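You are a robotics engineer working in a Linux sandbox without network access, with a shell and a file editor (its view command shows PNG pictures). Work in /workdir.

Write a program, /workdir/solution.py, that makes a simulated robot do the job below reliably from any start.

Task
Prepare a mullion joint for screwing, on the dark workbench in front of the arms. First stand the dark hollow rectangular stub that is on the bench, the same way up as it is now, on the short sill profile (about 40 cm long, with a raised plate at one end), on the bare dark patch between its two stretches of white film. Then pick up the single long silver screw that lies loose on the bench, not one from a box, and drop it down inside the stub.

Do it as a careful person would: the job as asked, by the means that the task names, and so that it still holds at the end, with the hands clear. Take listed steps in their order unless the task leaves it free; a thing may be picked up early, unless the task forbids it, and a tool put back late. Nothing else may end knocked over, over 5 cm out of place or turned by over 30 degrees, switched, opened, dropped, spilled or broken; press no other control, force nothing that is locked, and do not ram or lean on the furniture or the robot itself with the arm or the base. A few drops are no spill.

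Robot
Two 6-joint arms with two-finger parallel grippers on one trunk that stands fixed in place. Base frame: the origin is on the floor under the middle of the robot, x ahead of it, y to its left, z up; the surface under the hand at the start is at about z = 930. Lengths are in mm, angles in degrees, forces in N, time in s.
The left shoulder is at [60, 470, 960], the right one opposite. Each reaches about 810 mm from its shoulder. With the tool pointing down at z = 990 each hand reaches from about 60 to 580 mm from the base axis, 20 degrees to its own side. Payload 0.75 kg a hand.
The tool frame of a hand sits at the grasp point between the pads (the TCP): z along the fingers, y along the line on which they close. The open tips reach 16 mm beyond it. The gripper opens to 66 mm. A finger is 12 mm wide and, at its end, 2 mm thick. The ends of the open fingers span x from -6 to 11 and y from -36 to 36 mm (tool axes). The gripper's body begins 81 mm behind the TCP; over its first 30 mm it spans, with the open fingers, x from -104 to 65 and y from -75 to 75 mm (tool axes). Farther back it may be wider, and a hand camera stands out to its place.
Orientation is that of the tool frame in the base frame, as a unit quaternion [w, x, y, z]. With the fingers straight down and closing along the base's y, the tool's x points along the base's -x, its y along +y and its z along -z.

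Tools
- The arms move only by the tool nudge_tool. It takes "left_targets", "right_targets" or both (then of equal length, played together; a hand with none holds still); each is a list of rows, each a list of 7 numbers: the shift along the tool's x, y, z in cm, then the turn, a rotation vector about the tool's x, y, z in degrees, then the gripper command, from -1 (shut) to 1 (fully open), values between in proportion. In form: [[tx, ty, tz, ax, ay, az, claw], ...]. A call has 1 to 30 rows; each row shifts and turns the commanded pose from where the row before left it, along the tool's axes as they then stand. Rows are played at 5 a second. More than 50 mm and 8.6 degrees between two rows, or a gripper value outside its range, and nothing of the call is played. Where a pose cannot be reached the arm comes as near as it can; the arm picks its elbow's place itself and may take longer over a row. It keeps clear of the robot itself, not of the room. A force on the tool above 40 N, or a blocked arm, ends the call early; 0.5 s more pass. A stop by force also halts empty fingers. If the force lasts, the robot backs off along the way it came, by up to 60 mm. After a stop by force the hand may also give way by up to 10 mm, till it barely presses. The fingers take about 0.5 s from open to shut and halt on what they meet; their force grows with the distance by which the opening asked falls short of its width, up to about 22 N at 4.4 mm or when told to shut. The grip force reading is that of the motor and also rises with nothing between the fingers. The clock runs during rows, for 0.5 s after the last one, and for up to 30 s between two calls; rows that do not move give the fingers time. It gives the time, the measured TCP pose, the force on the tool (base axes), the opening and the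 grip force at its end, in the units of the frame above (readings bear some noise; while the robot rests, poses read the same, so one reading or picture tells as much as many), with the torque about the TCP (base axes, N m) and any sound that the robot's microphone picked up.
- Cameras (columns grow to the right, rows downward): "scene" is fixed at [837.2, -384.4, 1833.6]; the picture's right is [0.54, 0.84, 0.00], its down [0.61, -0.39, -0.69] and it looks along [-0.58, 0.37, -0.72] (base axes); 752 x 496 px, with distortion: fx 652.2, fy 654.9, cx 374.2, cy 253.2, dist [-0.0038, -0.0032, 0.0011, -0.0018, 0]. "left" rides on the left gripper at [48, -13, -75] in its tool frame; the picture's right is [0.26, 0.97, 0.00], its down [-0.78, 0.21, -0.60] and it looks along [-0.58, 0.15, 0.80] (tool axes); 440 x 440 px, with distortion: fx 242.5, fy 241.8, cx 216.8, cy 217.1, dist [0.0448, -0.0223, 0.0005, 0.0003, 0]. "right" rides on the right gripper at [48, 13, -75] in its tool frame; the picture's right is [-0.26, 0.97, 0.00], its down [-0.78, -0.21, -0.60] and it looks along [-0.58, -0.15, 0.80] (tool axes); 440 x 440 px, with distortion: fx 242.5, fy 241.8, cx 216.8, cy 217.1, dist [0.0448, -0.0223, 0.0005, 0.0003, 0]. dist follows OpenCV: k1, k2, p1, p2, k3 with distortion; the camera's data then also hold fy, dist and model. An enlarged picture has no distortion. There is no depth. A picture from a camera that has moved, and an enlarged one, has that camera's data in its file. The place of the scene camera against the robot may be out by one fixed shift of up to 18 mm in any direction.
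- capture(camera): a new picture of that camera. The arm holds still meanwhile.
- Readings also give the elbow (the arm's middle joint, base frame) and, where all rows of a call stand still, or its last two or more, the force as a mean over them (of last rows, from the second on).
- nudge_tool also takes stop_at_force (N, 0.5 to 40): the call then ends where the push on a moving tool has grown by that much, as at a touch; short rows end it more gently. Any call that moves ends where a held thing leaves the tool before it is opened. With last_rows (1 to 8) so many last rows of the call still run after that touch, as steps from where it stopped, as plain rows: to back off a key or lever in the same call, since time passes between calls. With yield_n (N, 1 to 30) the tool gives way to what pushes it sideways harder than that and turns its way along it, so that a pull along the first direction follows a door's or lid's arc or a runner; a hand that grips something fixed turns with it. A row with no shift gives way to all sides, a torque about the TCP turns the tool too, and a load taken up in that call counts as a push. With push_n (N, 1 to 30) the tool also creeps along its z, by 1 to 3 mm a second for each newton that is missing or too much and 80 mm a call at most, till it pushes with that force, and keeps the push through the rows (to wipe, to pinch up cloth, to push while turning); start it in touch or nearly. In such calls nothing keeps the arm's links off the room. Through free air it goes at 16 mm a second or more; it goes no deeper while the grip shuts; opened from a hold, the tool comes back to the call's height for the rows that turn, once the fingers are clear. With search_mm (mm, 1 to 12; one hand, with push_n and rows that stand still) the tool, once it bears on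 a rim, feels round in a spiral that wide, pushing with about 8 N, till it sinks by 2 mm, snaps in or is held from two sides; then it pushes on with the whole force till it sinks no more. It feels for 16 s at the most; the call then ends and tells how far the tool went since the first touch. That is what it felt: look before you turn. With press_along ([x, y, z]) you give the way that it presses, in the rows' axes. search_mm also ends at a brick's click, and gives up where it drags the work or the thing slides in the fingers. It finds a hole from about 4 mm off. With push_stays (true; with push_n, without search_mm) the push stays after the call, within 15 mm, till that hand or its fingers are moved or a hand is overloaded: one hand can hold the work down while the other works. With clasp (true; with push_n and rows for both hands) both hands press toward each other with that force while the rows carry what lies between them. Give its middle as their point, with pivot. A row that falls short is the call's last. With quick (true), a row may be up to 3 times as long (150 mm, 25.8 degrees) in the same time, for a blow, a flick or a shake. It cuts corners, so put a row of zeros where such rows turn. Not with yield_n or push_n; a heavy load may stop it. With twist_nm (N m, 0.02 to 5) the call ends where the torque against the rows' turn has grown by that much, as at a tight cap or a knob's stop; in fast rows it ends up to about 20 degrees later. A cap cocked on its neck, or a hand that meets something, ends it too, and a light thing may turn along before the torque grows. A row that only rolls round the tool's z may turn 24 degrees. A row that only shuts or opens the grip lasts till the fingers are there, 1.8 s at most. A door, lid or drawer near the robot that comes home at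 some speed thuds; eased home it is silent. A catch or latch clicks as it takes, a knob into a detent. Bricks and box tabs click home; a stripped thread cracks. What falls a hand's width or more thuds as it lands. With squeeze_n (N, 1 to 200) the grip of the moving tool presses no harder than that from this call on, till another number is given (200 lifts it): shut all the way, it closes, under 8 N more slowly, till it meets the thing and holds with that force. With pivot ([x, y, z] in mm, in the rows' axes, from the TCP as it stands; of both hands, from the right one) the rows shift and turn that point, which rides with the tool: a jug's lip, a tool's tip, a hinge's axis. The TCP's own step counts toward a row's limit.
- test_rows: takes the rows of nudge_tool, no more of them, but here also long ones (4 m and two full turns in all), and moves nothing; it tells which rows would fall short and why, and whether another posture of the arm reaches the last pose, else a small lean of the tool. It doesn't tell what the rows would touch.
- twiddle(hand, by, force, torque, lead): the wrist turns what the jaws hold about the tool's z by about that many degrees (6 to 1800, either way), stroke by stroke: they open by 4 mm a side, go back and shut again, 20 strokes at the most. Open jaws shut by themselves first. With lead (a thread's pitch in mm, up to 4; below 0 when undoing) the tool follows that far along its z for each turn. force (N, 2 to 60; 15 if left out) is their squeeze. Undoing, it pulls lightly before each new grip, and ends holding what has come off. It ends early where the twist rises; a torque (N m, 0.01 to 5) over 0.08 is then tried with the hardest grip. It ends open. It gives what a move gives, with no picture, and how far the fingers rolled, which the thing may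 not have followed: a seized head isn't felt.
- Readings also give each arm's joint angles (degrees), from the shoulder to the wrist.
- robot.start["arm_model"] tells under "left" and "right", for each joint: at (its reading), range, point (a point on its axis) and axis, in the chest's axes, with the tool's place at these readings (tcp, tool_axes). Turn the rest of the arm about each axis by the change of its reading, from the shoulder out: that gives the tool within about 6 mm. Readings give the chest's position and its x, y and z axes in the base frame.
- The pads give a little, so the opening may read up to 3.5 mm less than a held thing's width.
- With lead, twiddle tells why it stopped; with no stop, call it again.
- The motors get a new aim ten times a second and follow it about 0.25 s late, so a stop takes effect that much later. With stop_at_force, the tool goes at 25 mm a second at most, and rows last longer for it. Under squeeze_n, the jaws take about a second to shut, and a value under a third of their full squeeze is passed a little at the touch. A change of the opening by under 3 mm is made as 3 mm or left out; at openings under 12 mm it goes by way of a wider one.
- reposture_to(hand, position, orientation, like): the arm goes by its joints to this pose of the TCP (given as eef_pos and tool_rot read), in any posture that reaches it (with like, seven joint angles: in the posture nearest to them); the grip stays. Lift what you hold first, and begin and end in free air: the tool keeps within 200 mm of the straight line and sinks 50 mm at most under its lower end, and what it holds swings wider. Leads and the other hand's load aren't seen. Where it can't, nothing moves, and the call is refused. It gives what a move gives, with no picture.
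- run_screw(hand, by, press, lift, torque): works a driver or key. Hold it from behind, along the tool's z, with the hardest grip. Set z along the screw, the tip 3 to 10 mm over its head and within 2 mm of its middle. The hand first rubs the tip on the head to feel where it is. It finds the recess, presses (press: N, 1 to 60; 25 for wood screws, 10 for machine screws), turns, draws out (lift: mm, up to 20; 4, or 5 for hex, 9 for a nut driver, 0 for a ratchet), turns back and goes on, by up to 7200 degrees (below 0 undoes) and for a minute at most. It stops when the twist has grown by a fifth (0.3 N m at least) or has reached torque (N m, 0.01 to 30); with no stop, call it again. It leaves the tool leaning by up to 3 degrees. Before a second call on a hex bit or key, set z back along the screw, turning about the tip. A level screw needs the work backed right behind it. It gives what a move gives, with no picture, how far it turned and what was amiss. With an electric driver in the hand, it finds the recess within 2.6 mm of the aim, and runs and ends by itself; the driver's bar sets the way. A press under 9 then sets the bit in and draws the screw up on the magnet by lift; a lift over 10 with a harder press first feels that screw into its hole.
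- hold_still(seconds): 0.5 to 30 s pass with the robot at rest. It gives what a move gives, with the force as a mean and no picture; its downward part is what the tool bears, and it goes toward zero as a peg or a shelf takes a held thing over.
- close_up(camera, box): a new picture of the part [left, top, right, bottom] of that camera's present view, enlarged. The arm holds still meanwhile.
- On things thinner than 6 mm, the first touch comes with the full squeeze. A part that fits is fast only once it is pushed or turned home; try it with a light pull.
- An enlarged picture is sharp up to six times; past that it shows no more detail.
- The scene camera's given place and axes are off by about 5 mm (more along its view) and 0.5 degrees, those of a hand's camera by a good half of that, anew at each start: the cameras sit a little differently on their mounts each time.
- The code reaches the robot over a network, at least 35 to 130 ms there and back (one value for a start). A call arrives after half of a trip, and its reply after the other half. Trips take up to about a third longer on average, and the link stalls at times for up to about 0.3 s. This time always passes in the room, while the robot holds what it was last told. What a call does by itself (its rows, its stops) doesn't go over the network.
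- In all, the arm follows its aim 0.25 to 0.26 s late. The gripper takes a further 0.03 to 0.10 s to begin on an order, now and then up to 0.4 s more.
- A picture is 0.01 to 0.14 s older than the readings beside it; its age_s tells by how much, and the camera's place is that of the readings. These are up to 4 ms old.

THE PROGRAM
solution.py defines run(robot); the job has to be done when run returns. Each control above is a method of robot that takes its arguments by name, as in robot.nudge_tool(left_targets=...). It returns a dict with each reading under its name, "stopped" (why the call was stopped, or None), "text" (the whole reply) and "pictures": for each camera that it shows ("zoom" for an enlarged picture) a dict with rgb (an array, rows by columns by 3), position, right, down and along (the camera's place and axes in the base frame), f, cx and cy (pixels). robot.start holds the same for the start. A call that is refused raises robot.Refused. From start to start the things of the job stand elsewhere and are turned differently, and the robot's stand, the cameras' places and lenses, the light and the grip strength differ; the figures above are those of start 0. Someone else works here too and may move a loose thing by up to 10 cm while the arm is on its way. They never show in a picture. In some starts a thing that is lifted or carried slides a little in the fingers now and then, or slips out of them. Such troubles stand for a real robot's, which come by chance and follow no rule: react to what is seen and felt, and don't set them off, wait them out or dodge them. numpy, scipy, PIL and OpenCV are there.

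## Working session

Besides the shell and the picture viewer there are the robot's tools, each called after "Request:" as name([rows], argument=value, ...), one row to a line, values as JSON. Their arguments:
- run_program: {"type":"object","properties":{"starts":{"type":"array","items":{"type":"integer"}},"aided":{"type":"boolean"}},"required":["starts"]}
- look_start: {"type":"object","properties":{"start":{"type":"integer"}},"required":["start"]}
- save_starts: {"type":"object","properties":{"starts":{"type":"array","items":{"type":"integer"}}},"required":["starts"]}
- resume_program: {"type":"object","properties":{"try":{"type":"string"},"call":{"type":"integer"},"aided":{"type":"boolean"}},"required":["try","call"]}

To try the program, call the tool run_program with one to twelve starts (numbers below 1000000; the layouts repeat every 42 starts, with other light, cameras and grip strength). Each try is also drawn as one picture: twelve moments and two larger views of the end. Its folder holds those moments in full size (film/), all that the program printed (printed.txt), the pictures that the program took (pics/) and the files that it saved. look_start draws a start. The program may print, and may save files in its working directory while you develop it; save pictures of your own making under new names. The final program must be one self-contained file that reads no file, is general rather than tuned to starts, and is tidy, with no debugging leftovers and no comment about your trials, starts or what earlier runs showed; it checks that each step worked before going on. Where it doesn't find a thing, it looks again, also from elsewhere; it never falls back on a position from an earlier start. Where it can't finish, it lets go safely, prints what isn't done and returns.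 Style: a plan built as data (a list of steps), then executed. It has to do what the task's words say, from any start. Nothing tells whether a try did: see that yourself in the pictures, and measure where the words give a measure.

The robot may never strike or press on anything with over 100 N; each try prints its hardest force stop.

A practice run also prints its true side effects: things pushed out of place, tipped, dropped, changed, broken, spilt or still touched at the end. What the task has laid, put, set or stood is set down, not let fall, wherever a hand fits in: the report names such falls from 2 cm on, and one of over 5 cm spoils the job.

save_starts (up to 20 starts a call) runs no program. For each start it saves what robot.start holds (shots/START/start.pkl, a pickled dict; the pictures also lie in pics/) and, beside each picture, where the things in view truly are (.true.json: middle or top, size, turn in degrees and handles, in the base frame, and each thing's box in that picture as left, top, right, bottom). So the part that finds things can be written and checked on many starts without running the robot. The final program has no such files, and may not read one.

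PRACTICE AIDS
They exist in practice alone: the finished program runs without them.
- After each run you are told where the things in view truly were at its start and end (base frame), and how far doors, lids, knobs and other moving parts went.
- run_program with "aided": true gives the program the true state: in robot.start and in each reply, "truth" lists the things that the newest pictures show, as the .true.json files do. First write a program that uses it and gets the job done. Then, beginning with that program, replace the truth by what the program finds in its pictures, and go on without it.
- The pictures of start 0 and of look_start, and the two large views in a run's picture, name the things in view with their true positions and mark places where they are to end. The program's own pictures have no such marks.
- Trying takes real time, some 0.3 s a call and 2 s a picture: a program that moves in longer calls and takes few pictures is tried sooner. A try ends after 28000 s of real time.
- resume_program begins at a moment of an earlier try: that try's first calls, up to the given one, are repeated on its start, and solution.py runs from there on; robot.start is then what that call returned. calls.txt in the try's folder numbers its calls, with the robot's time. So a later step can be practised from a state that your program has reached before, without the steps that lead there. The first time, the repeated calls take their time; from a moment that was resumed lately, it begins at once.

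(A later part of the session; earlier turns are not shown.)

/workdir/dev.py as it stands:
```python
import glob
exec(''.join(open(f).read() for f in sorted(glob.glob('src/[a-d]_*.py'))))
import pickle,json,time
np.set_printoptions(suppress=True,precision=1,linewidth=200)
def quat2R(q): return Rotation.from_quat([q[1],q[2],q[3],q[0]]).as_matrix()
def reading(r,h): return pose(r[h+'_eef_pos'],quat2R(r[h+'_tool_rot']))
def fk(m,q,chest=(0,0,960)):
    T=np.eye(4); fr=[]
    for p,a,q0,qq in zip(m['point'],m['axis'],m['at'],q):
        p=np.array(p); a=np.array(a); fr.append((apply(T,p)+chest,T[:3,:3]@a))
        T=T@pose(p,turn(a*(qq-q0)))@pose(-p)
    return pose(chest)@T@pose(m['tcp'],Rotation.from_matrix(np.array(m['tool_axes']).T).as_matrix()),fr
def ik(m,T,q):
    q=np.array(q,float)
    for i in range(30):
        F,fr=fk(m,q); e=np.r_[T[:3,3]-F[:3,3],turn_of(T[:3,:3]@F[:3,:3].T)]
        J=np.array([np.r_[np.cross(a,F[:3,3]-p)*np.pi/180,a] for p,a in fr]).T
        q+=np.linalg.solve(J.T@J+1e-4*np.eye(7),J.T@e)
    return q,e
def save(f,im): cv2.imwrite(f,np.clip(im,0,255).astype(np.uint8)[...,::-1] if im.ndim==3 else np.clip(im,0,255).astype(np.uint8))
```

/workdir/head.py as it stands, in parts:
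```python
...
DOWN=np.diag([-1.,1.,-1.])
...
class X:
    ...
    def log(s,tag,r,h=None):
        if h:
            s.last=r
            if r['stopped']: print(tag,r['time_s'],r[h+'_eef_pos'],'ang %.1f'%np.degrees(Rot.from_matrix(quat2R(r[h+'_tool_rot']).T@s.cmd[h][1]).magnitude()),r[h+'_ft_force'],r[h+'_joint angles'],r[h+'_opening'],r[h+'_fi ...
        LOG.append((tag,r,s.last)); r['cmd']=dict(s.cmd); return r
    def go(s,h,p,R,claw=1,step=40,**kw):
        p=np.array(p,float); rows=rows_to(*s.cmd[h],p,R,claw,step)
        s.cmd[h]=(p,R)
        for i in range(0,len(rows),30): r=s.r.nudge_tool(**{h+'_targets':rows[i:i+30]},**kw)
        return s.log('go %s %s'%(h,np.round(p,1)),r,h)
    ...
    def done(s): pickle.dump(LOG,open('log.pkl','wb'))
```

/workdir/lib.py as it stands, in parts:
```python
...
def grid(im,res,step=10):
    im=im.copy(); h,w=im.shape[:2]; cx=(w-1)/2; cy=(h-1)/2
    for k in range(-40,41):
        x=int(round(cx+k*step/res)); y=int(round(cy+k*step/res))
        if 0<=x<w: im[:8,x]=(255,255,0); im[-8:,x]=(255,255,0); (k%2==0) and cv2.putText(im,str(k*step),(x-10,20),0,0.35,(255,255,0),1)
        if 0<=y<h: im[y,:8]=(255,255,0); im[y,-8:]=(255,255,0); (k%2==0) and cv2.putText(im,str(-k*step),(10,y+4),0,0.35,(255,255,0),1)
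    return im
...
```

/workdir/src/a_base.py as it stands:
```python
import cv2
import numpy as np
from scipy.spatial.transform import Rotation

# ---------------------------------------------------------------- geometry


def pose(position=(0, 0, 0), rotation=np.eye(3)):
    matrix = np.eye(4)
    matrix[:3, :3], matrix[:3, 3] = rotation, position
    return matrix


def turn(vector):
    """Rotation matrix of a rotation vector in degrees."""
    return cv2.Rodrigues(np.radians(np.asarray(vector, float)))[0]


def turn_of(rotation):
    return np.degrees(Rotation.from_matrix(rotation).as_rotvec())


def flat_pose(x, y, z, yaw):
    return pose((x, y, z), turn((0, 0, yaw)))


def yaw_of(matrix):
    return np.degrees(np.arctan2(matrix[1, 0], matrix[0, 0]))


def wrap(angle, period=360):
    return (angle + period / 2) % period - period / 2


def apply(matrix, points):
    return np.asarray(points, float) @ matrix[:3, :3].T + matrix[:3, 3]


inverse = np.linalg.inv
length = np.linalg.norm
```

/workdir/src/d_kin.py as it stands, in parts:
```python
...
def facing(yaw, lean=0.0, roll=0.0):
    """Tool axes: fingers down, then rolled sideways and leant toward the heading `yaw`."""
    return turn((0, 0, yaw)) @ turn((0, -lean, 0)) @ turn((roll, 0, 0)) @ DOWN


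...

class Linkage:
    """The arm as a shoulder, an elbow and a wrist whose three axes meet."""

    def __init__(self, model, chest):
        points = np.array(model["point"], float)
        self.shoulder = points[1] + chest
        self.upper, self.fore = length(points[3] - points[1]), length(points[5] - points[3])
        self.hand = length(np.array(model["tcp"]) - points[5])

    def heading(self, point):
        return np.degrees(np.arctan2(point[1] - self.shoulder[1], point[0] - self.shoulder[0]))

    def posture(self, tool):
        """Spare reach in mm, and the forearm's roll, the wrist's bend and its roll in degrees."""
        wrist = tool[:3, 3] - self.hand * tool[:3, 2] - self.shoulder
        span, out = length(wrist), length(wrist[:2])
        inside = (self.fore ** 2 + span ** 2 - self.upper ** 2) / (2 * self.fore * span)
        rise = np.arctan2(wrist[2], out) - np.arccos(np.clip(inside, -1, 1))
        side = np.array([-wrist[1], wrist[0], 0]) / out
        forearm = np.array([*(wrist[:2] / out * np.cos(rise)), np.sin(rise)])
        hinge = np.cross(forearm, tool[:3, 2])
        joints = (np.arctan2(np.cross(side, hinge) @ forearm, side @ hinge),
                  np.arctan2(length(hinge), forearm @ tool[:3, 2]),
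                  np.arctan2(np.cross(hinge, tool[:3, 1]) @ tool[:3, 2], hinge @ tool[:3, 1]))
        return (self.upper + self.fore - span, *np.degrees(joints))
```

View /workdir/start0/pics/000_scene.png

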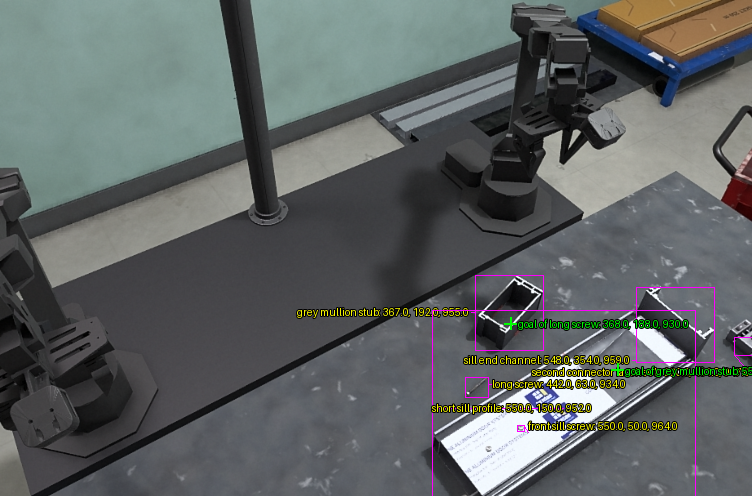

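```bash
cd /workdir; cat > t8.py <<'E'
from dev import *
import glob
ims=[]
for f in ['runs/006_start4']+sorted(glob.glob('runs/007_*')):
    L=pickle.load(open(f+'/log.pkl','rb'))
    tr=L[0][1]['truth']
    print(f,[t for t,_,_ in L if not t.startswith('go')])
    row=[]
    for t,r,m in L:
        if 'screw' in t:
            p=list(r['pictures'].values())[0]
            im=p['rgb']; row.append(cv2.resize(im,(int(im.shape[1]*330/im.shape[0]),330),interpolation=cv2.INTER_AREA))
    ims.append(np.hstack(row))
W=max(i.shape[1] for i in ims)
save('v/screws.png',np.vstack([np.pad(i,((0,0),(0,W-i.shape[1]),(0,0))) for i in ims[:3]]))
save('v/screws2.png',np.vstack([np.pad(i,((0,0),(0,W-i.shape[1]),(0,0))) for i in ims[3:]]))
print(tr)
E
python t8.py
```

```text
runs/006_start4 ['start', 'cap left first', 'cap left stub', 'cap left stub', 'cap left stub', 'cap left stub', 'cap left stub', 'cap left stub', 'cap left sill', 'cap left sill', 'cap left sill', 'cap right first', 'cap right stub', 'cap right stub', 'cap right stub', 'cap right stub', 'cap right stub', 'cap right stub', 'cap right sill', 'cap right sill', 'cap right sill', 'cap right screw', 'zoom right screw', 'cap right screw', 'zoom right screw', 'cap right screw', 'zoom right screw', 'zoom scene screw']
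runs/007_start14 ['start', 'cap left stub', 'cap left stub', 'cap left stub', 'cap left stub', 'cap left stub', 'cap left stub', 'cap left stub', 'cap left stub', 'cap left sill', 'cap left sill', 'cap left sill', 'cap right stub', 'cap right stub', 'cap right stub', 'cap right stub', 'cap right stub', 'cap right stub', 'cap right stub', 'cap right stub', 'cap right screw', 'zoom right screw', 'cap right screw', 'zoom right screw', 'cap right screw', 'zoom right screw', 'zoom scene screw']
runs/007_start27 ['start', 'cap left stub', 'cap left stub', 'cap left stub', 'cap left stub', 'cap left stub', 'cap left stub', 'cap left stub', 'cap left stub', 'cap left sill', 'cap left sill', 'cap left sill', 'cap right stub', 'cap right stub', 'cap right stub', 'cap right stub', 'cap right stub', 'cap right stub', 'cap right stub', 'cap right stub', 'cap right sill', 'cap right sill', 'cap right sill', 'cap right screw', 'zoom right screw', 'cap right screw', 'zoom right screw', 'cap right screw', 'zoom right screw', 'zoom scene screw']
runs/007_start29 ['start', 'cap left stub', 'cap left stub', 'cap left stub', 'cap left stub', 'cap left stub', 'cap left stub', 'cap left stub', 'cap left stub', 'cap right stub', 'cap right stub', 'cap right stub', 'cap right stub', 'cap right stub', 'cap right stub', 'cap right stub', 'cap right stub', 'cap right sill', 'cap right sill', 'cap right sill', 'cap right screw', 'zoom right screw', 'cap right screw', 'zoom right screw', 'cap right screw', 'zoom right screw', 'zoom scene screw']
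runs/007_start35 ['start', 'cap left stub', 'cap left stub', 'cap left stub', 'cap left stub', 'cap left stub', 'cap left stub', 'cap left stub', 'cap left stub', 'cap left sill', 'cap left sill', 'cap left sill', 'cap right stub', 'cap right stub', 'cap right stub', 'cap right stub', 'cap right stub', 'cap right stub', 'cap right stub', 'cap right stub', 'cap right screw', 'zoom right screw', 'cap right screw', 'zoom right screw', 'cap right screw', 'zoom right screw', 'zoom scene screw']
runs/007_start6 ['start', 'cap left stub', 'cap left stub', 'cap left stub', 'cap left stub', 'cap left stub', 'cap left stub', 'cap left stub', 'cap left stub', 'cap left sill', 'cap left sill', 'cap left sill', 'cap left screw', 'zoom left screw', 'cap left screw', 'zoom left screw', 'cap left screw', 'zoom left screw', 'cap right stub', 'cap right stub', 'cap right stub', 'cap right stub', 'cap right stub', 'cap right stub', 'cap right stub', 'cap right stub', 'cap right screw', 'zoom right screw', 'cap right screw', 'zoom right screw', 'cap right screw', 'zoom right screw', 'zoom scene screw']
[{'name': 'grey mullion stub', 'centre': [409.0, 99.0, 955.0], 'size': [116.0, 54.0, 50.0], 'yaw': -29.0, 'tilt': 0, 'foot_top_z': [930.0, 980.0]}, {'name': 'sill profile top', 'top': [550.0, 190.0, 975.0], 'size': [120.0, 140.0], 'yaw': 180.0}, {'name': 'long screw', 'centre': [413.0, -20.0, 934.0], 'size': [54.0, 8.0, 9.0], 'yaw': 82.0, 'tilt': 0, 'foot_top_z': [930.0, 939.0]}, {'name': 'grey mullion stub bore', 'top': [406.0, 101.0, 930.0], 'size': [94.0, 48.0], 'yaw': -29.0}, {'name': 'scrap tin', 'centre': [560.0, -380.0, 960.0], 'size': [86.0, 84.0, 60.0], 'yaw': -180.0, 'tilt': 0, 'foot_top_z': [930.0, 990.0]}, {'name': 'black-topped battery', 'centre': [575.0, -523.0, 953.0], 'size':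 [107.0, 70.0, 46.0], 'yaw': -95.0, 'tilt': 0, 'foot_top_z': [930.0, 976.0]}, {'name': 'sill end channel', 'centre': [548.0, 304.0, 959.0], 'moves': 'slides', 'axis': [0.0, 1.0, 0.0], 'now': 9.0, 'shut_open': [0.0, 20.0]}, {'name': 'aluminium scrap', 'centre': [560.0, -399.0, 939.0], 'size': [14.0, 30.0, 10.0], 'yaw': -90.0, 'tilt': 0, 'foot_top_z': [934.0, 944.0]}, {'name': 'aluminium scrap', 'centre': [560.0, -380.0, 939.0], 'size': [14.0, 30.0, 10.0], 'yaw': -90.0, 'tilt': 0, 'foot_top_z': [934.0, 944.0]}, {'name': 'short sill profile', 'centre': [550.0, 100.0, 952.0], 'size': [126.0, 420.0, 45.0], 'yaw': 180.0, 'tilt': 0, 'foot_top_z': [930.0, 975.0]}, {'name': 'aluminium scrap', 'centre': [560.0, -361.0, 939.0], 'size': [14.0, 30.0, 10.0], 'yaw': -90.0, 'tilt': 0, 'foot_top_z': [934.0, 944.0]}, {'name': 'front sill screw', 'centre': [550.0, 0.0, 964.0], 'size': [9.0, 9.0, 28.0], 'yaw': 180.0, 'tilt': 0, 'foot_top_z': [950.0, 979.0]}, {'name': 'grey air screwdriver direction switch', 'centre': [560.0, -240.0, 953.0], 'handles': [[555.0, -240.0, 953.0]], 'moves': 'slides', 'axis': [0.0, -1.0, 0.01], 'now': 0.0, 'shut_open': [0.0, 12.0]}, {'name': 'rear sill screw', 'centre': [550.0, -60.0, 964.0], 'size': [9.0, 9.0, 28.0], 'yaw': 180.0, 'tilt': 0, 'foot_top_z': [950.0, 979.0]}]
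```

View /workdir/v/screws.png

```text
read_image /workdir/v/screws.png failed: ret.returncode=1, ret.stderr=b'convert: the picture is 4459x990 pixels; each side may be at most 4096\n'
```

View /workdir/v/screws2.png

```text
read_image /workdir/v/screws2.png failed: ret.returncode=1, ret.stderr=b'convert: the picture is 4459x990 pixels; each side may be at most 4096\n'
```

```bash
cd /workdir; cat > t8.py <<'E'
from dev import *
import glob
ims=[]
for f in ['runs/006_start4']+sorted(glob.glob('runs/007_*')):
    L=pickle.load(open(f+'/log.pkl','rb'))
    row=[]
    for t,r,m in L:
        if 'screw' in t and 'left' not in t:
            p=list(r['pictures'].values())[0]
            im=p['rgb']; row.append(cv2.resize(im,(int(im.shape[1]*260/im.shape[0]),260),interpolation=cv2.INTER_AREA))
    ims.append(np.hstack(row))
W=max(i.shape[1] for i in ims)
save('v/screws.png',np.vstack([np.pad(i,((0,0),(0,W-i.shape[1]),(0,0))) for i in ims]))
E
python t8.py
```

```text
(no output)
```

View /workdir/v/screws.png

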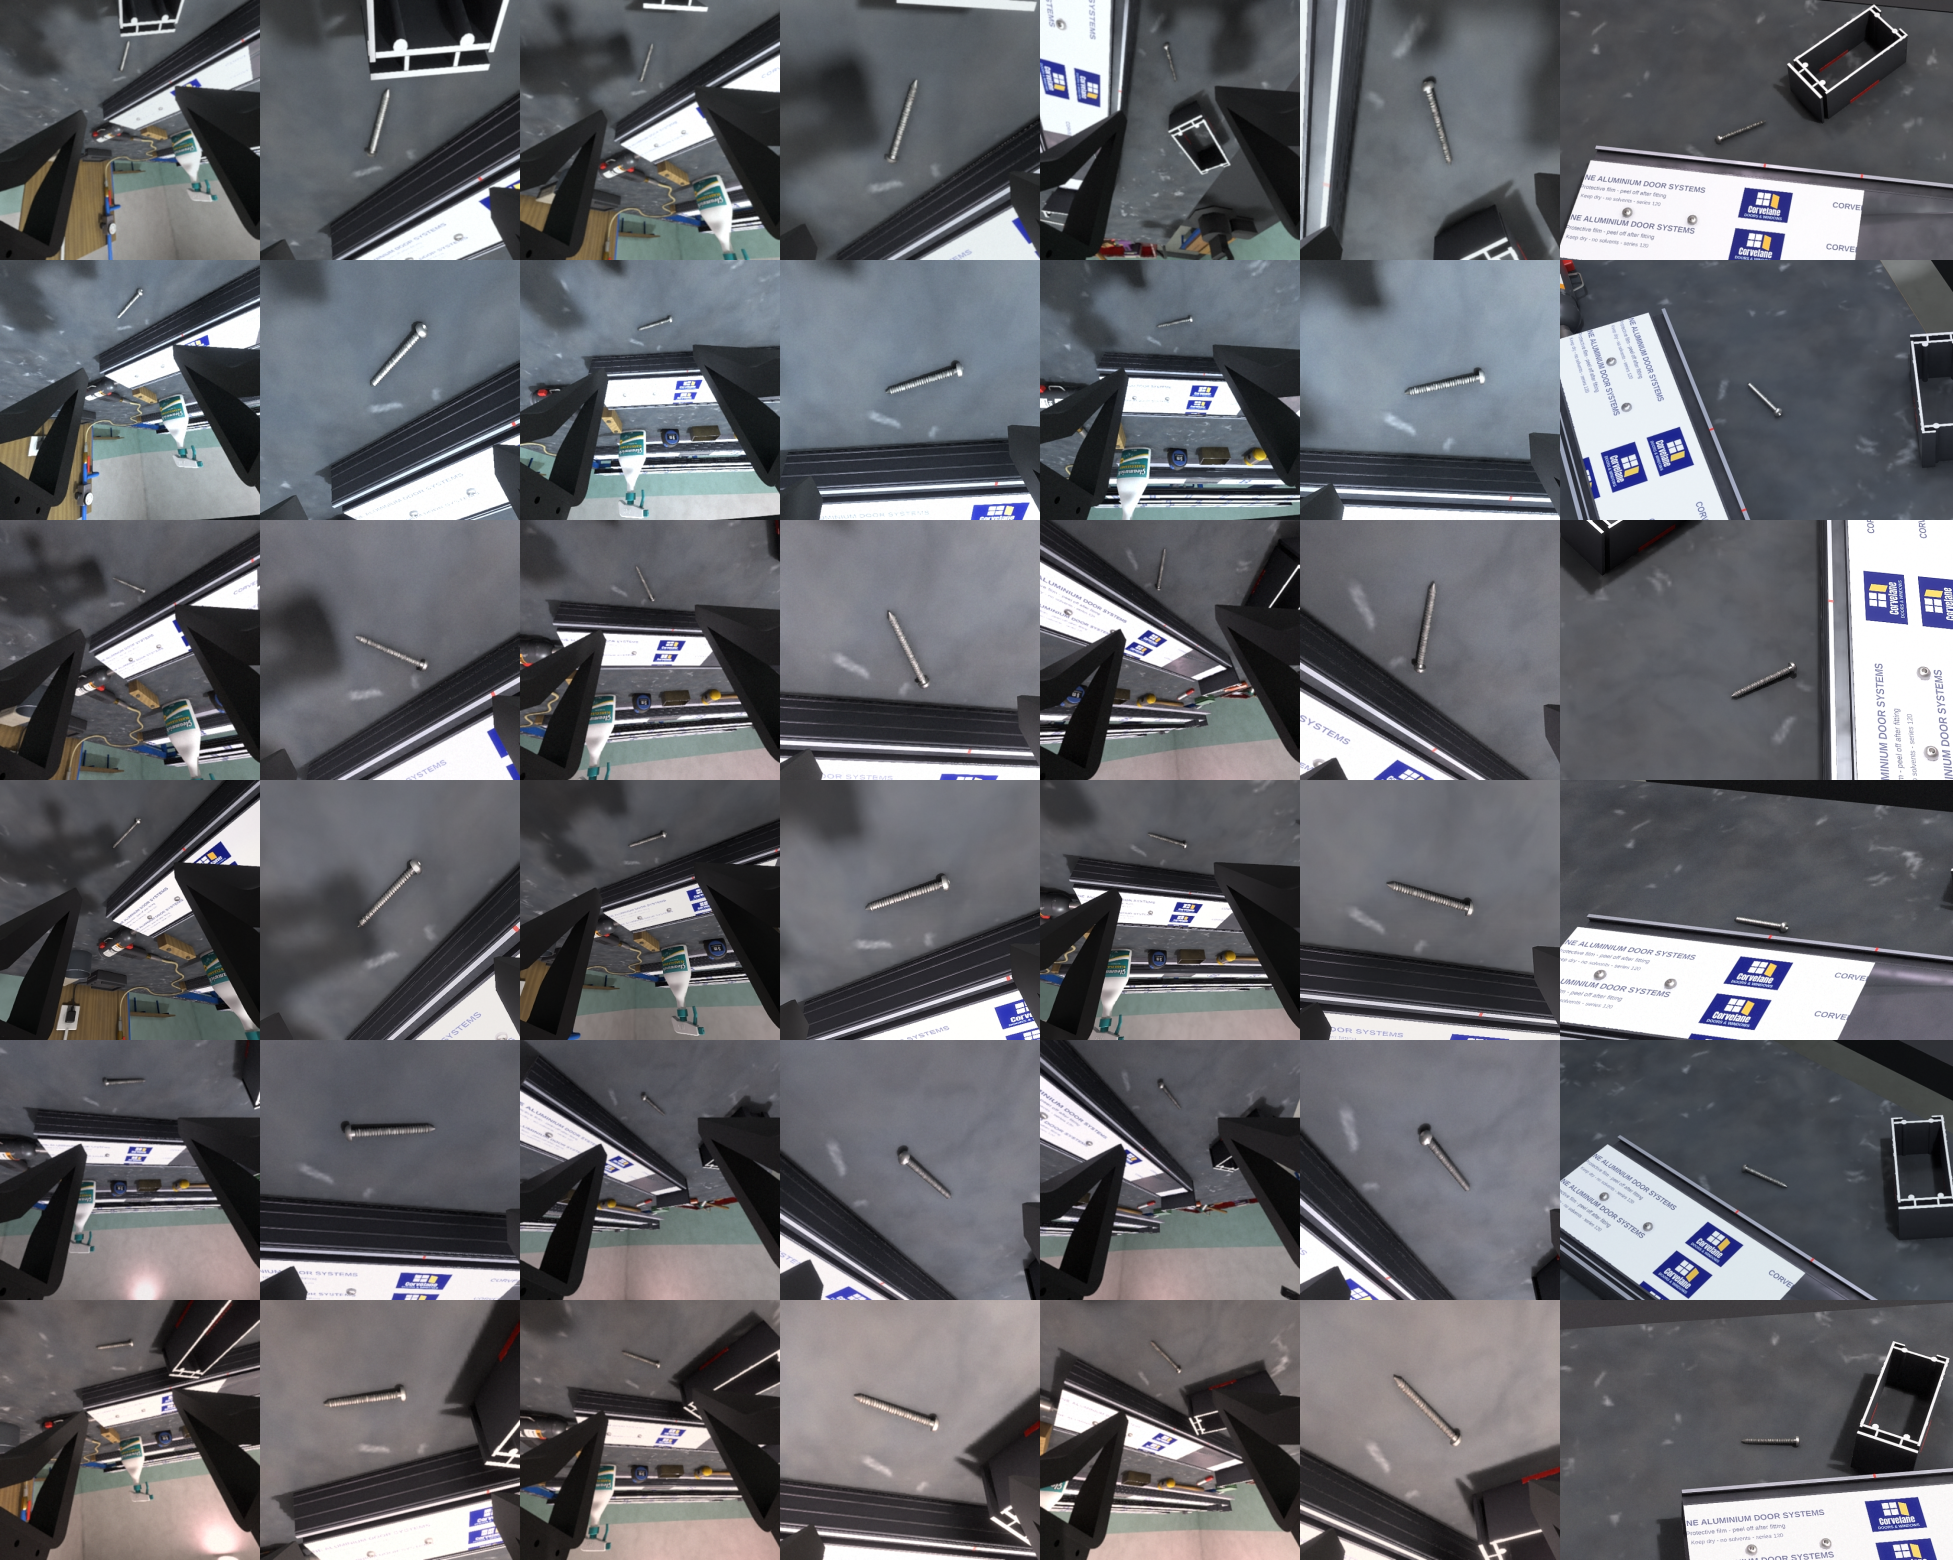

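```bash
cd /workdir; cat t7.py; head -12 runs/009_start29/printed.txt | cut -c1-220; python - <<'E'
import pickle
d=pickle.load(open('shots/4/start.pkl','rb'))
print(d.keys()); print(d['arm_model']['left'])
E
```

```text
from dev import *
import sys
np.set_printoptions(precision=2)
J=[0,1,3,4,5,6]
L=pickle.load(open(sys.argv[1]+'/log.pkl','rb')); s=L[0][1]; h='left'; m=s['arm_model'][h]; pq=None; pc=None
for t,r,l in L:
    if not t.startswith('go left'): continue
    q=np.array(r[h+'_joint angles']); c=pose(*r['cmd'][h]); qc,e=ik(m,c,q)
    if pq is not None: print('%5.1f'%r['time_s'],'step',(c[:3,3]-pc).round(0),'dqc',(qc-pq)[[0,1,3,5]].round(1),'q-qc',(q-qc)[[0,1,3,5]].round(1),'err',(np.array(r[h+'_eef_pos'])-c[:3,3]).round(1),'z',r[h+'_eef_pos'][2],'F',np.round(r[h+'_ft_force']),r['stopped'] or '')
    pq=qc; pc=c[:3,3]
0 33.0 33.0 0.0
-0.5 15.9 15.9 0.1
-0.7 10.0 10.0 0.0
-1 0.0 0.0 17.2
-0.7 10.0 10.0 0.0
-0.5 15.9 15.9 0.1
go left [450. 110. 920.] 29.5 [449.8, 111.7, 948.8] ang 0.6 [-14.2, 13.4, -6.2] [43.0, 29.3, 0.0, 69.7, -1.1, 71.2, 3.2] 15.9 0.0 stopped in row 2 (left hand): the force on the tool changed by as much as was asked; the c
time_s: 29.5
left_eef_pos: [449.8, 111.7, 948.8]
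left_tool_rot: [0.083, 0.341, 0.936, -0.025]
left_ft_force: [-14.2, 13.4, -6.2]
left_moment: [-0.25, -0.18, 0.05]
dict_keys(['stopped', 'text', 'time_s', 'left_eef_pos', 'left_tool_rot', 'left_ft_force', 'left_moment', 'left_opening', 'left_finger_force', 'left_joint angles', 'left_elbow', 'right_eef_pos', 'right_tool_rot', 'right_ft_force', 'right_moment', 'right_opening', 'right_finger_force', 'right_joint angles', 'right_elbow', 'chest position', 'chest axes', 'pictures', 'arm_model'])
{'at': [59.92, 19.32, 0.0, 42.45, -0.01, 119.07, 59.79], 'range': [[-175.0, 175.0], [-104.0, 70.0], [0.0, 0.0], [2.0, 178.0], [-175.0, 175.0], [-105.0, 126.0], [-175.0, 175.0]], 'point': [[60.0, 470.0, -48.1], [60.0, 470.0, 0.0], [60.0, 470.0, 0.0], [137.9, 335.5, 263.4], [226.2, 183.0, 358.0], [270.4, 106.8, 405.3], [269.6, 108.1, 300.6]], 'axis': [[0.0, 0.0, -1.0], [0.8653, 0.5013, 0.0], [0.0, 0.0, 0.0], [0.8653, 0.5013, 0.0], [-0.4416, 0.7624, -0.4731], [0.8653, 0.5013, 0.0001], [0.0073, -0.0127, 0.9999]], 'slides': [False, False, False, False, False, False, False], 'tcp': [269.0, 109.3, 205.6], 'tool_axes': [[-1.0, 0.0013, 0.0065], [0.0014, 0.9999, 0.0127], [-0.0065, 0.0127, -0.9999]]}
```

```bash
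cd /workdir; python - <<'E'
s=open('src/d_kin.py').read()
i=s.index('class Linkage')
s=s[:i]+'''class Linkage:
    """The arm's six joints in degrees: base, shoulder, elbow, forearm roll, wrist bend, wrist roll."""

    def __init__(self, model, chest):
        points = np.array(model["point"], float)
        self.shoulder = points[1] + chest
        self.upper, self.fore = length(points[3] - points[1]), length(points[5] - points[3])
        self.hand = length(np.array(model["tcp"]) - points[5])

    def heading(self, point):
        return np.degrees(np.arctan2(point[1] - self.shoulder[1], point[0] - self.shoulder[0]))

    def wrist(self, tool):
        return tool[..., :3, 3] - self.hand * tool[..., :3, 2] - self.shoulder

    def spare(self, tool):
        """How many mm farther the wrist could still go out."""
        return self.upper + self.fore - length(self.wrist(tool), axis=-1)

    def tool(self, joints):
        base, shoulder, elbow, roll, bend, spin = joints
        return (pose(self.shoulder, turn((0, 0, base)) @ turn((0, shoulder, 0)))
                @ pose((0, 0, self.upper), turn((0, elbow, 0)))
                @ pose((0, 0, self.fore), turn((0, 0, roll)) @ turn((0, bend, 0)) @ turn((0, 0, spin)))
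                @ pose((0, 0, self.hand)))

    def joints(self, tool):
        x, y, z = self.wrist(tool)
        cosine = (x * x + y * y + z * z - self.upper ** 2 - self.fore ** 2) / (2 * self.upper * self.fore)
        elbow = np.arccos(np.clip(cosine, -1, 1))
        shoulder = np.arctan2(np.hypot(x, y), z) - np.arctan2(self.fore * np.sin(elbow),
                                                              self.upper + self.fore * np.cos(elbow))
        arm = np.degrees([np.arctan2(y, x), shoulder, elbow])
        rest = (turn((0, 0, arm[0])) @ turn((0, arm[1] + arm[2], 0))).T @ tool[:3, :3]
        return np.r_[arm, np.degrees([np.arctan2(rest[1, 2], rest[0, 2]), np.arccos(rest[2, 2]),
                                      np.arctan2(rest[2, 1], -rest[2, 0])])]
'''
open('src/d_kin.py','w').write(s)
E
cat > t9.py <<'E'
from dev import *
import glob
import matplotlib; matplotlib.use('Agg'); import matplotlib.pyplot as plt
fig,ax=plt.subplots(3,6,figsize=(20,10))
for f in ['runs/006_start4']+sorted(glob.glob('runs/00[789]_*')):
    L=pickle.load(open(f+'/log.pkl','rb')); s=L[0][1]
    for h in('left','right'):
        K=Linkage(s['arm_model'][h],s['chest position']); pq=None; D=[]
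        for t,r,l in L:
            if not t.startswith('go '+h) or r['stopped']: continue
            c=pose(*r['cmd'][h]); qa=K.joints(c); q=K.joints(reading(r,h)); qr=np.array(r[h+'_joint angles'])[[0,1,3,4,5,6]]*[-1,1,1,1,1,1]+[0,11.2,-11.2,0,0,0]
            if K.spare(c)<5 or r[h+'_eef_pos'][2]<965: pq=None; continue
            if pq is not None: D.append(np.r_[q-pq,q-qa,np.hypot(*K.wrist(c)[:2]),q-qr])
            pq=q
        if not D: continue
        D=np.array(D)
        print(f,h,np.abs(D[:,13:]).mean(0))
        for j in range(6):
            ax[0,j].plot(np.arcsinh(D[:,j]),D[:,6+j],'.')
            m=D[:,j]>1; ax[1,j].plot(D[m,12],D[m,6+j],'.')
            m=D[:,j]<-1; ax[2,j].plot(D[m,12],D[m,6+j],'.')
for a in ax.ravel(): a.grid(); a.set_ylim(-3,3)
plt.tight_layout(); plt.savefig('v/lag.png',dpi=80)
E
python t9.py
```

```text
Traceback (most recent call last):
  File "/workdir/t9.py", line 3, in <module>
    import matplotlib; matplotlib.use('Agg'); import matplotlib.pyplot as plt
    ^^^^^^^^^^^^^^^^^
ModuleNotFoundError: No module named 'matplotlib'
```

```bash
cd /workdir; cat > plot.py <<'E'
import cv2,numpy as np
COL=[(255,0,0),(0,160,0),(0,0,255),(0,160,200),(200,0,200),(160,160,0),(0,0,0),(120,120,255),(120,255,120),(255,150,120),(100,100,100),(0,80,160)]*4
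class Fig:
    def __init__(s,r,c,w=320,h=260): s.im=np.full((r*h,c*w,3),255,np.uint8); s.w,s.h=w,h; s.lim={}
    def ax(s,r,c,xl,yl,dx,dy,t=''):
        s.lim[r,c]=(xl,yl)
        for x in np.arange(np.ceil(xl[0]/dx)*dx,xl[1],dx): cv2.line(s.im,s.p(r,c,x,yl[0]),s.p(r,c,x,yl[1]),(220,220,220) if abs(x)>1e-9 else (120,120,120)); cv2.putText(s.im,'%g'%x,s.p(r,c,x,yl[0]),0,.35,(0,0,0))
        for y in np.arange(np.ceil(yl[0]/dy)*dy,yl[1],dy): cv2.line(s.im,s.p(r,c,xl[0],y),s.p(r,c,xl[1],y),(220,220,220) if abs(y)>1e-9 else (120,120,120)); cv2.putText(s.im,'%g'%y,s.p(r,c,xl[0],y),0,.35,(0,0,0))
        cv2.putText(s.im,t,(c*s.w+60,r*s.h+15),0,.45,(0,0,0))
    def p(s,r,c,x,y):
        xl,yl=s.lim[r,c]; return (int(c*s.w+10+np.clip((x-xl[0])/(xl[1]-xl[0]),0,1)*(s.w-20)),int(r*s.h+s.h-10-np.clip((y-yl[0])/(yl[1]-yl[0]),0,1)*(s.h-20)))
    def dots(s,r,c,X,Y,k=0):
        for x,y in zip(X,Y): cv2.circle(s.im,s.p(r,c,x,y),2,COL[k],-1)
    def save(s,f): cv2.imwrite(f,s.im)
E
python - <<'E'
s=open('t9.py').read()
s=s.replace("import matplotlib; matplotlib.use('Agg'); import matplotlib.pyplot as plt","from plot import Fig")
s=s.replace("fig,ax=plt.subplots(3,6,figsize=(20,10))","F=Fig(3,6);k=0\nfor j in range(6): F.ax(0,j,(-5,5),(-3,3),1,1,'lag vs asinh move %d'%j);F.ax(1,j,(100,620),(-3,3),100,1,'+ vs reach');F.ax(2,j,(100,620),(-3,3),100,1,'- vs reach')")
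s=s.replace("ax[0,j].plot(np.arcsinh(D[:,j]),D[:,6+j],'.')","F.dots(0,j,np.arcsinh(D[:,j]),D[:,6+j],k)").replace("ax[1,j].plot(D[m,12],D[m,6+j],'.')","F.dots(1,j,D[m,12],D[m,6+j],k)").replace("ax[2,j].plot(D[m,12],D[m,6+j],'.')","F.dots(2,j,D[m,12],D[m,6+j],k)\n        k+=1")
s=s[:s.index('for a in ax')]+"F.save('v/lag.png')\n"
open('t9.py','w').write(s)
E
python t9.py
```

```text
Traceback (most recent call last):
  File "/workdir/t9.py", line 12, in <module>
    c=pose(*r['cmd'][h]); qa=K.joints(c); q=K.joints(reading(r,h)); qr=np.array(r[h+'_joint angles'])[[0,1,3,4,5,6]]*[-1,1,1,1,1,1]+[0,11.2,-11.2,0,0,0]
            ~^^^^^^^
KeyError: 'cmd'
```

View /workdir/v/lag.png

```text
The path /workdir/v/lag.png does not exist. Please provide a valid path.
```

```bash
cd /workdir; sed -i "s/if not t.startswith('go '+h) or r\['stopped'\]: continue/if not t.startswith('go '+h) or r['stopped'] or 'cmd' not in r: continue/" t9.py; python t9.py
```

```text
runs/008_start29 left [0.  0.1 0.1 2.  0.1 6.1]
runs/009_start29 left [0.  0.  0.1 2.1 0.1 6.1]
```

View /workdir/v/lag.png

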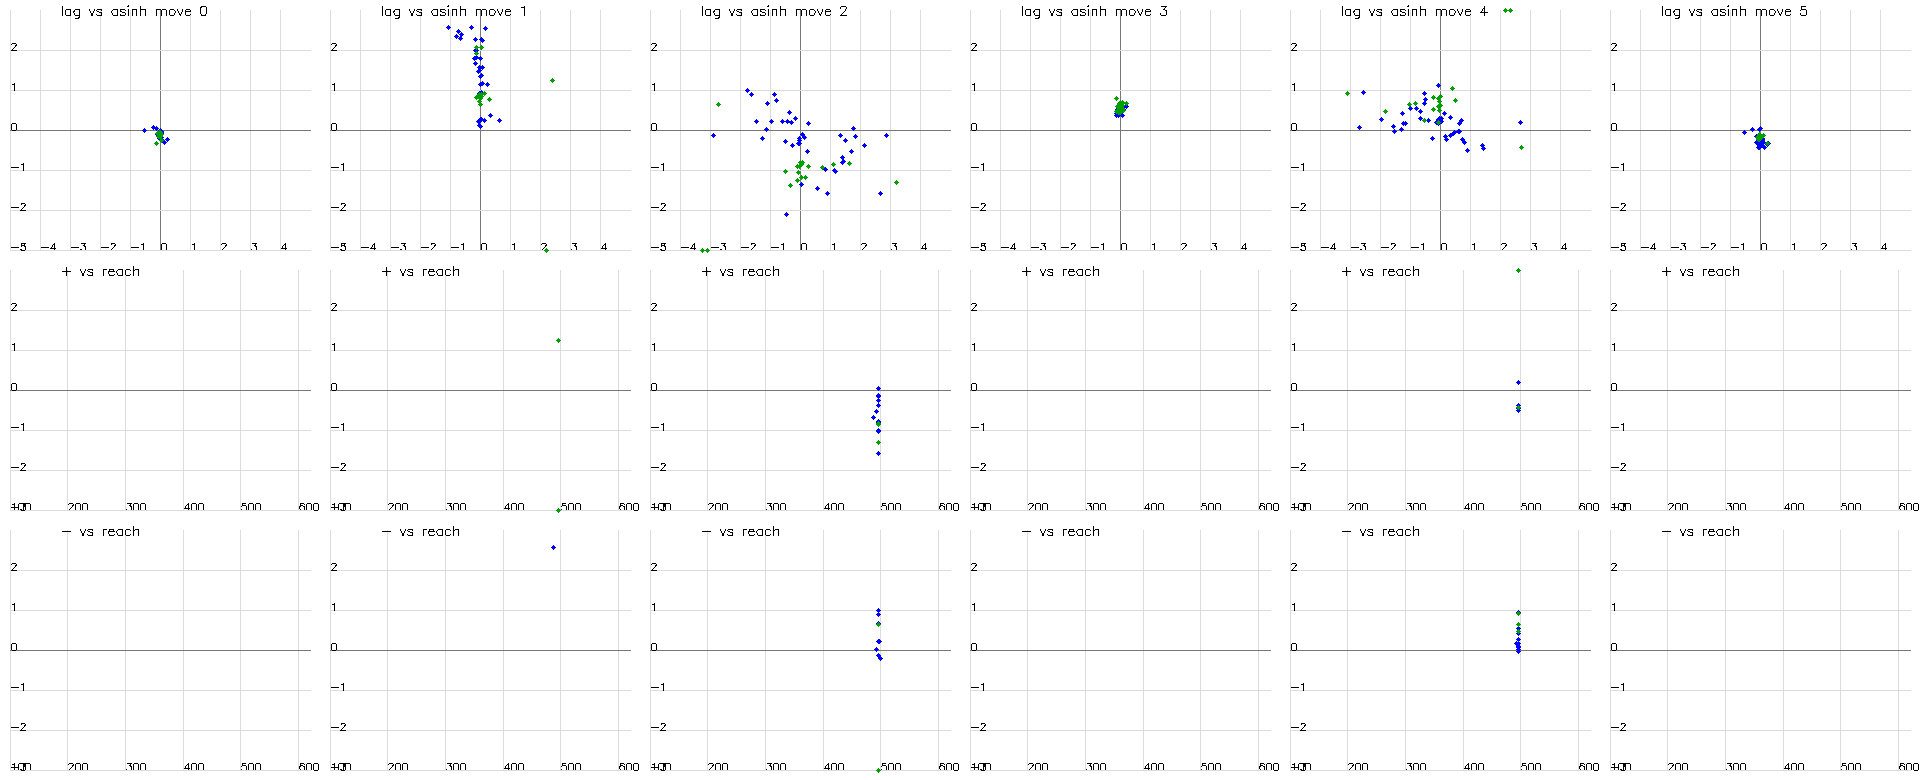

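```bash
cd /workdir; cat src/a_base.py > solution.py; sed -n '/^DOWN/,/^TIP/p;/^def facing/,/^def angles_of/p' src/d_kin.py | grep -v "^def angles_of" >> solution.py; sed -n '/^class Linkage/,$p' src/d_kin.py >> solution.py; cat head.py >> solution.py; cat >> solution.py <<'E'

def run(robot):
    x=X(robot); rng=np.random.default_rng(1)
    x.go('right',(300,-470,1170),DOWN)
    h='left'; K=Linkage(robot.start['arm_model'][h],robot.start['chest position'])
    for r,lean in((330,0),(450,10),(560,25),(660,40),(700,50)):
        a=np.radians(-45); c=np.array([60+r*np.cos(a),470+r*np.sin(a),1110 if r<600 else 1095])
        x.go(h,c,facing(-45,lean))
        for k in range(16):
            s=rng.choice([0.25,1])
            for _ in range(50):
                p=c+rng.uniform(-35,35,3)*s; R=facing(-45+rng.uniform(-25,25)*s,lean+rng.uniform(-5,5)*s)
                if K.spare(pose(p,R))>12: break
            else: continue
            x.go(h,p,R,step=rng.choice([10,40]))
    x.done()
E
python -c "import solution"
```

```text
(no output)
```

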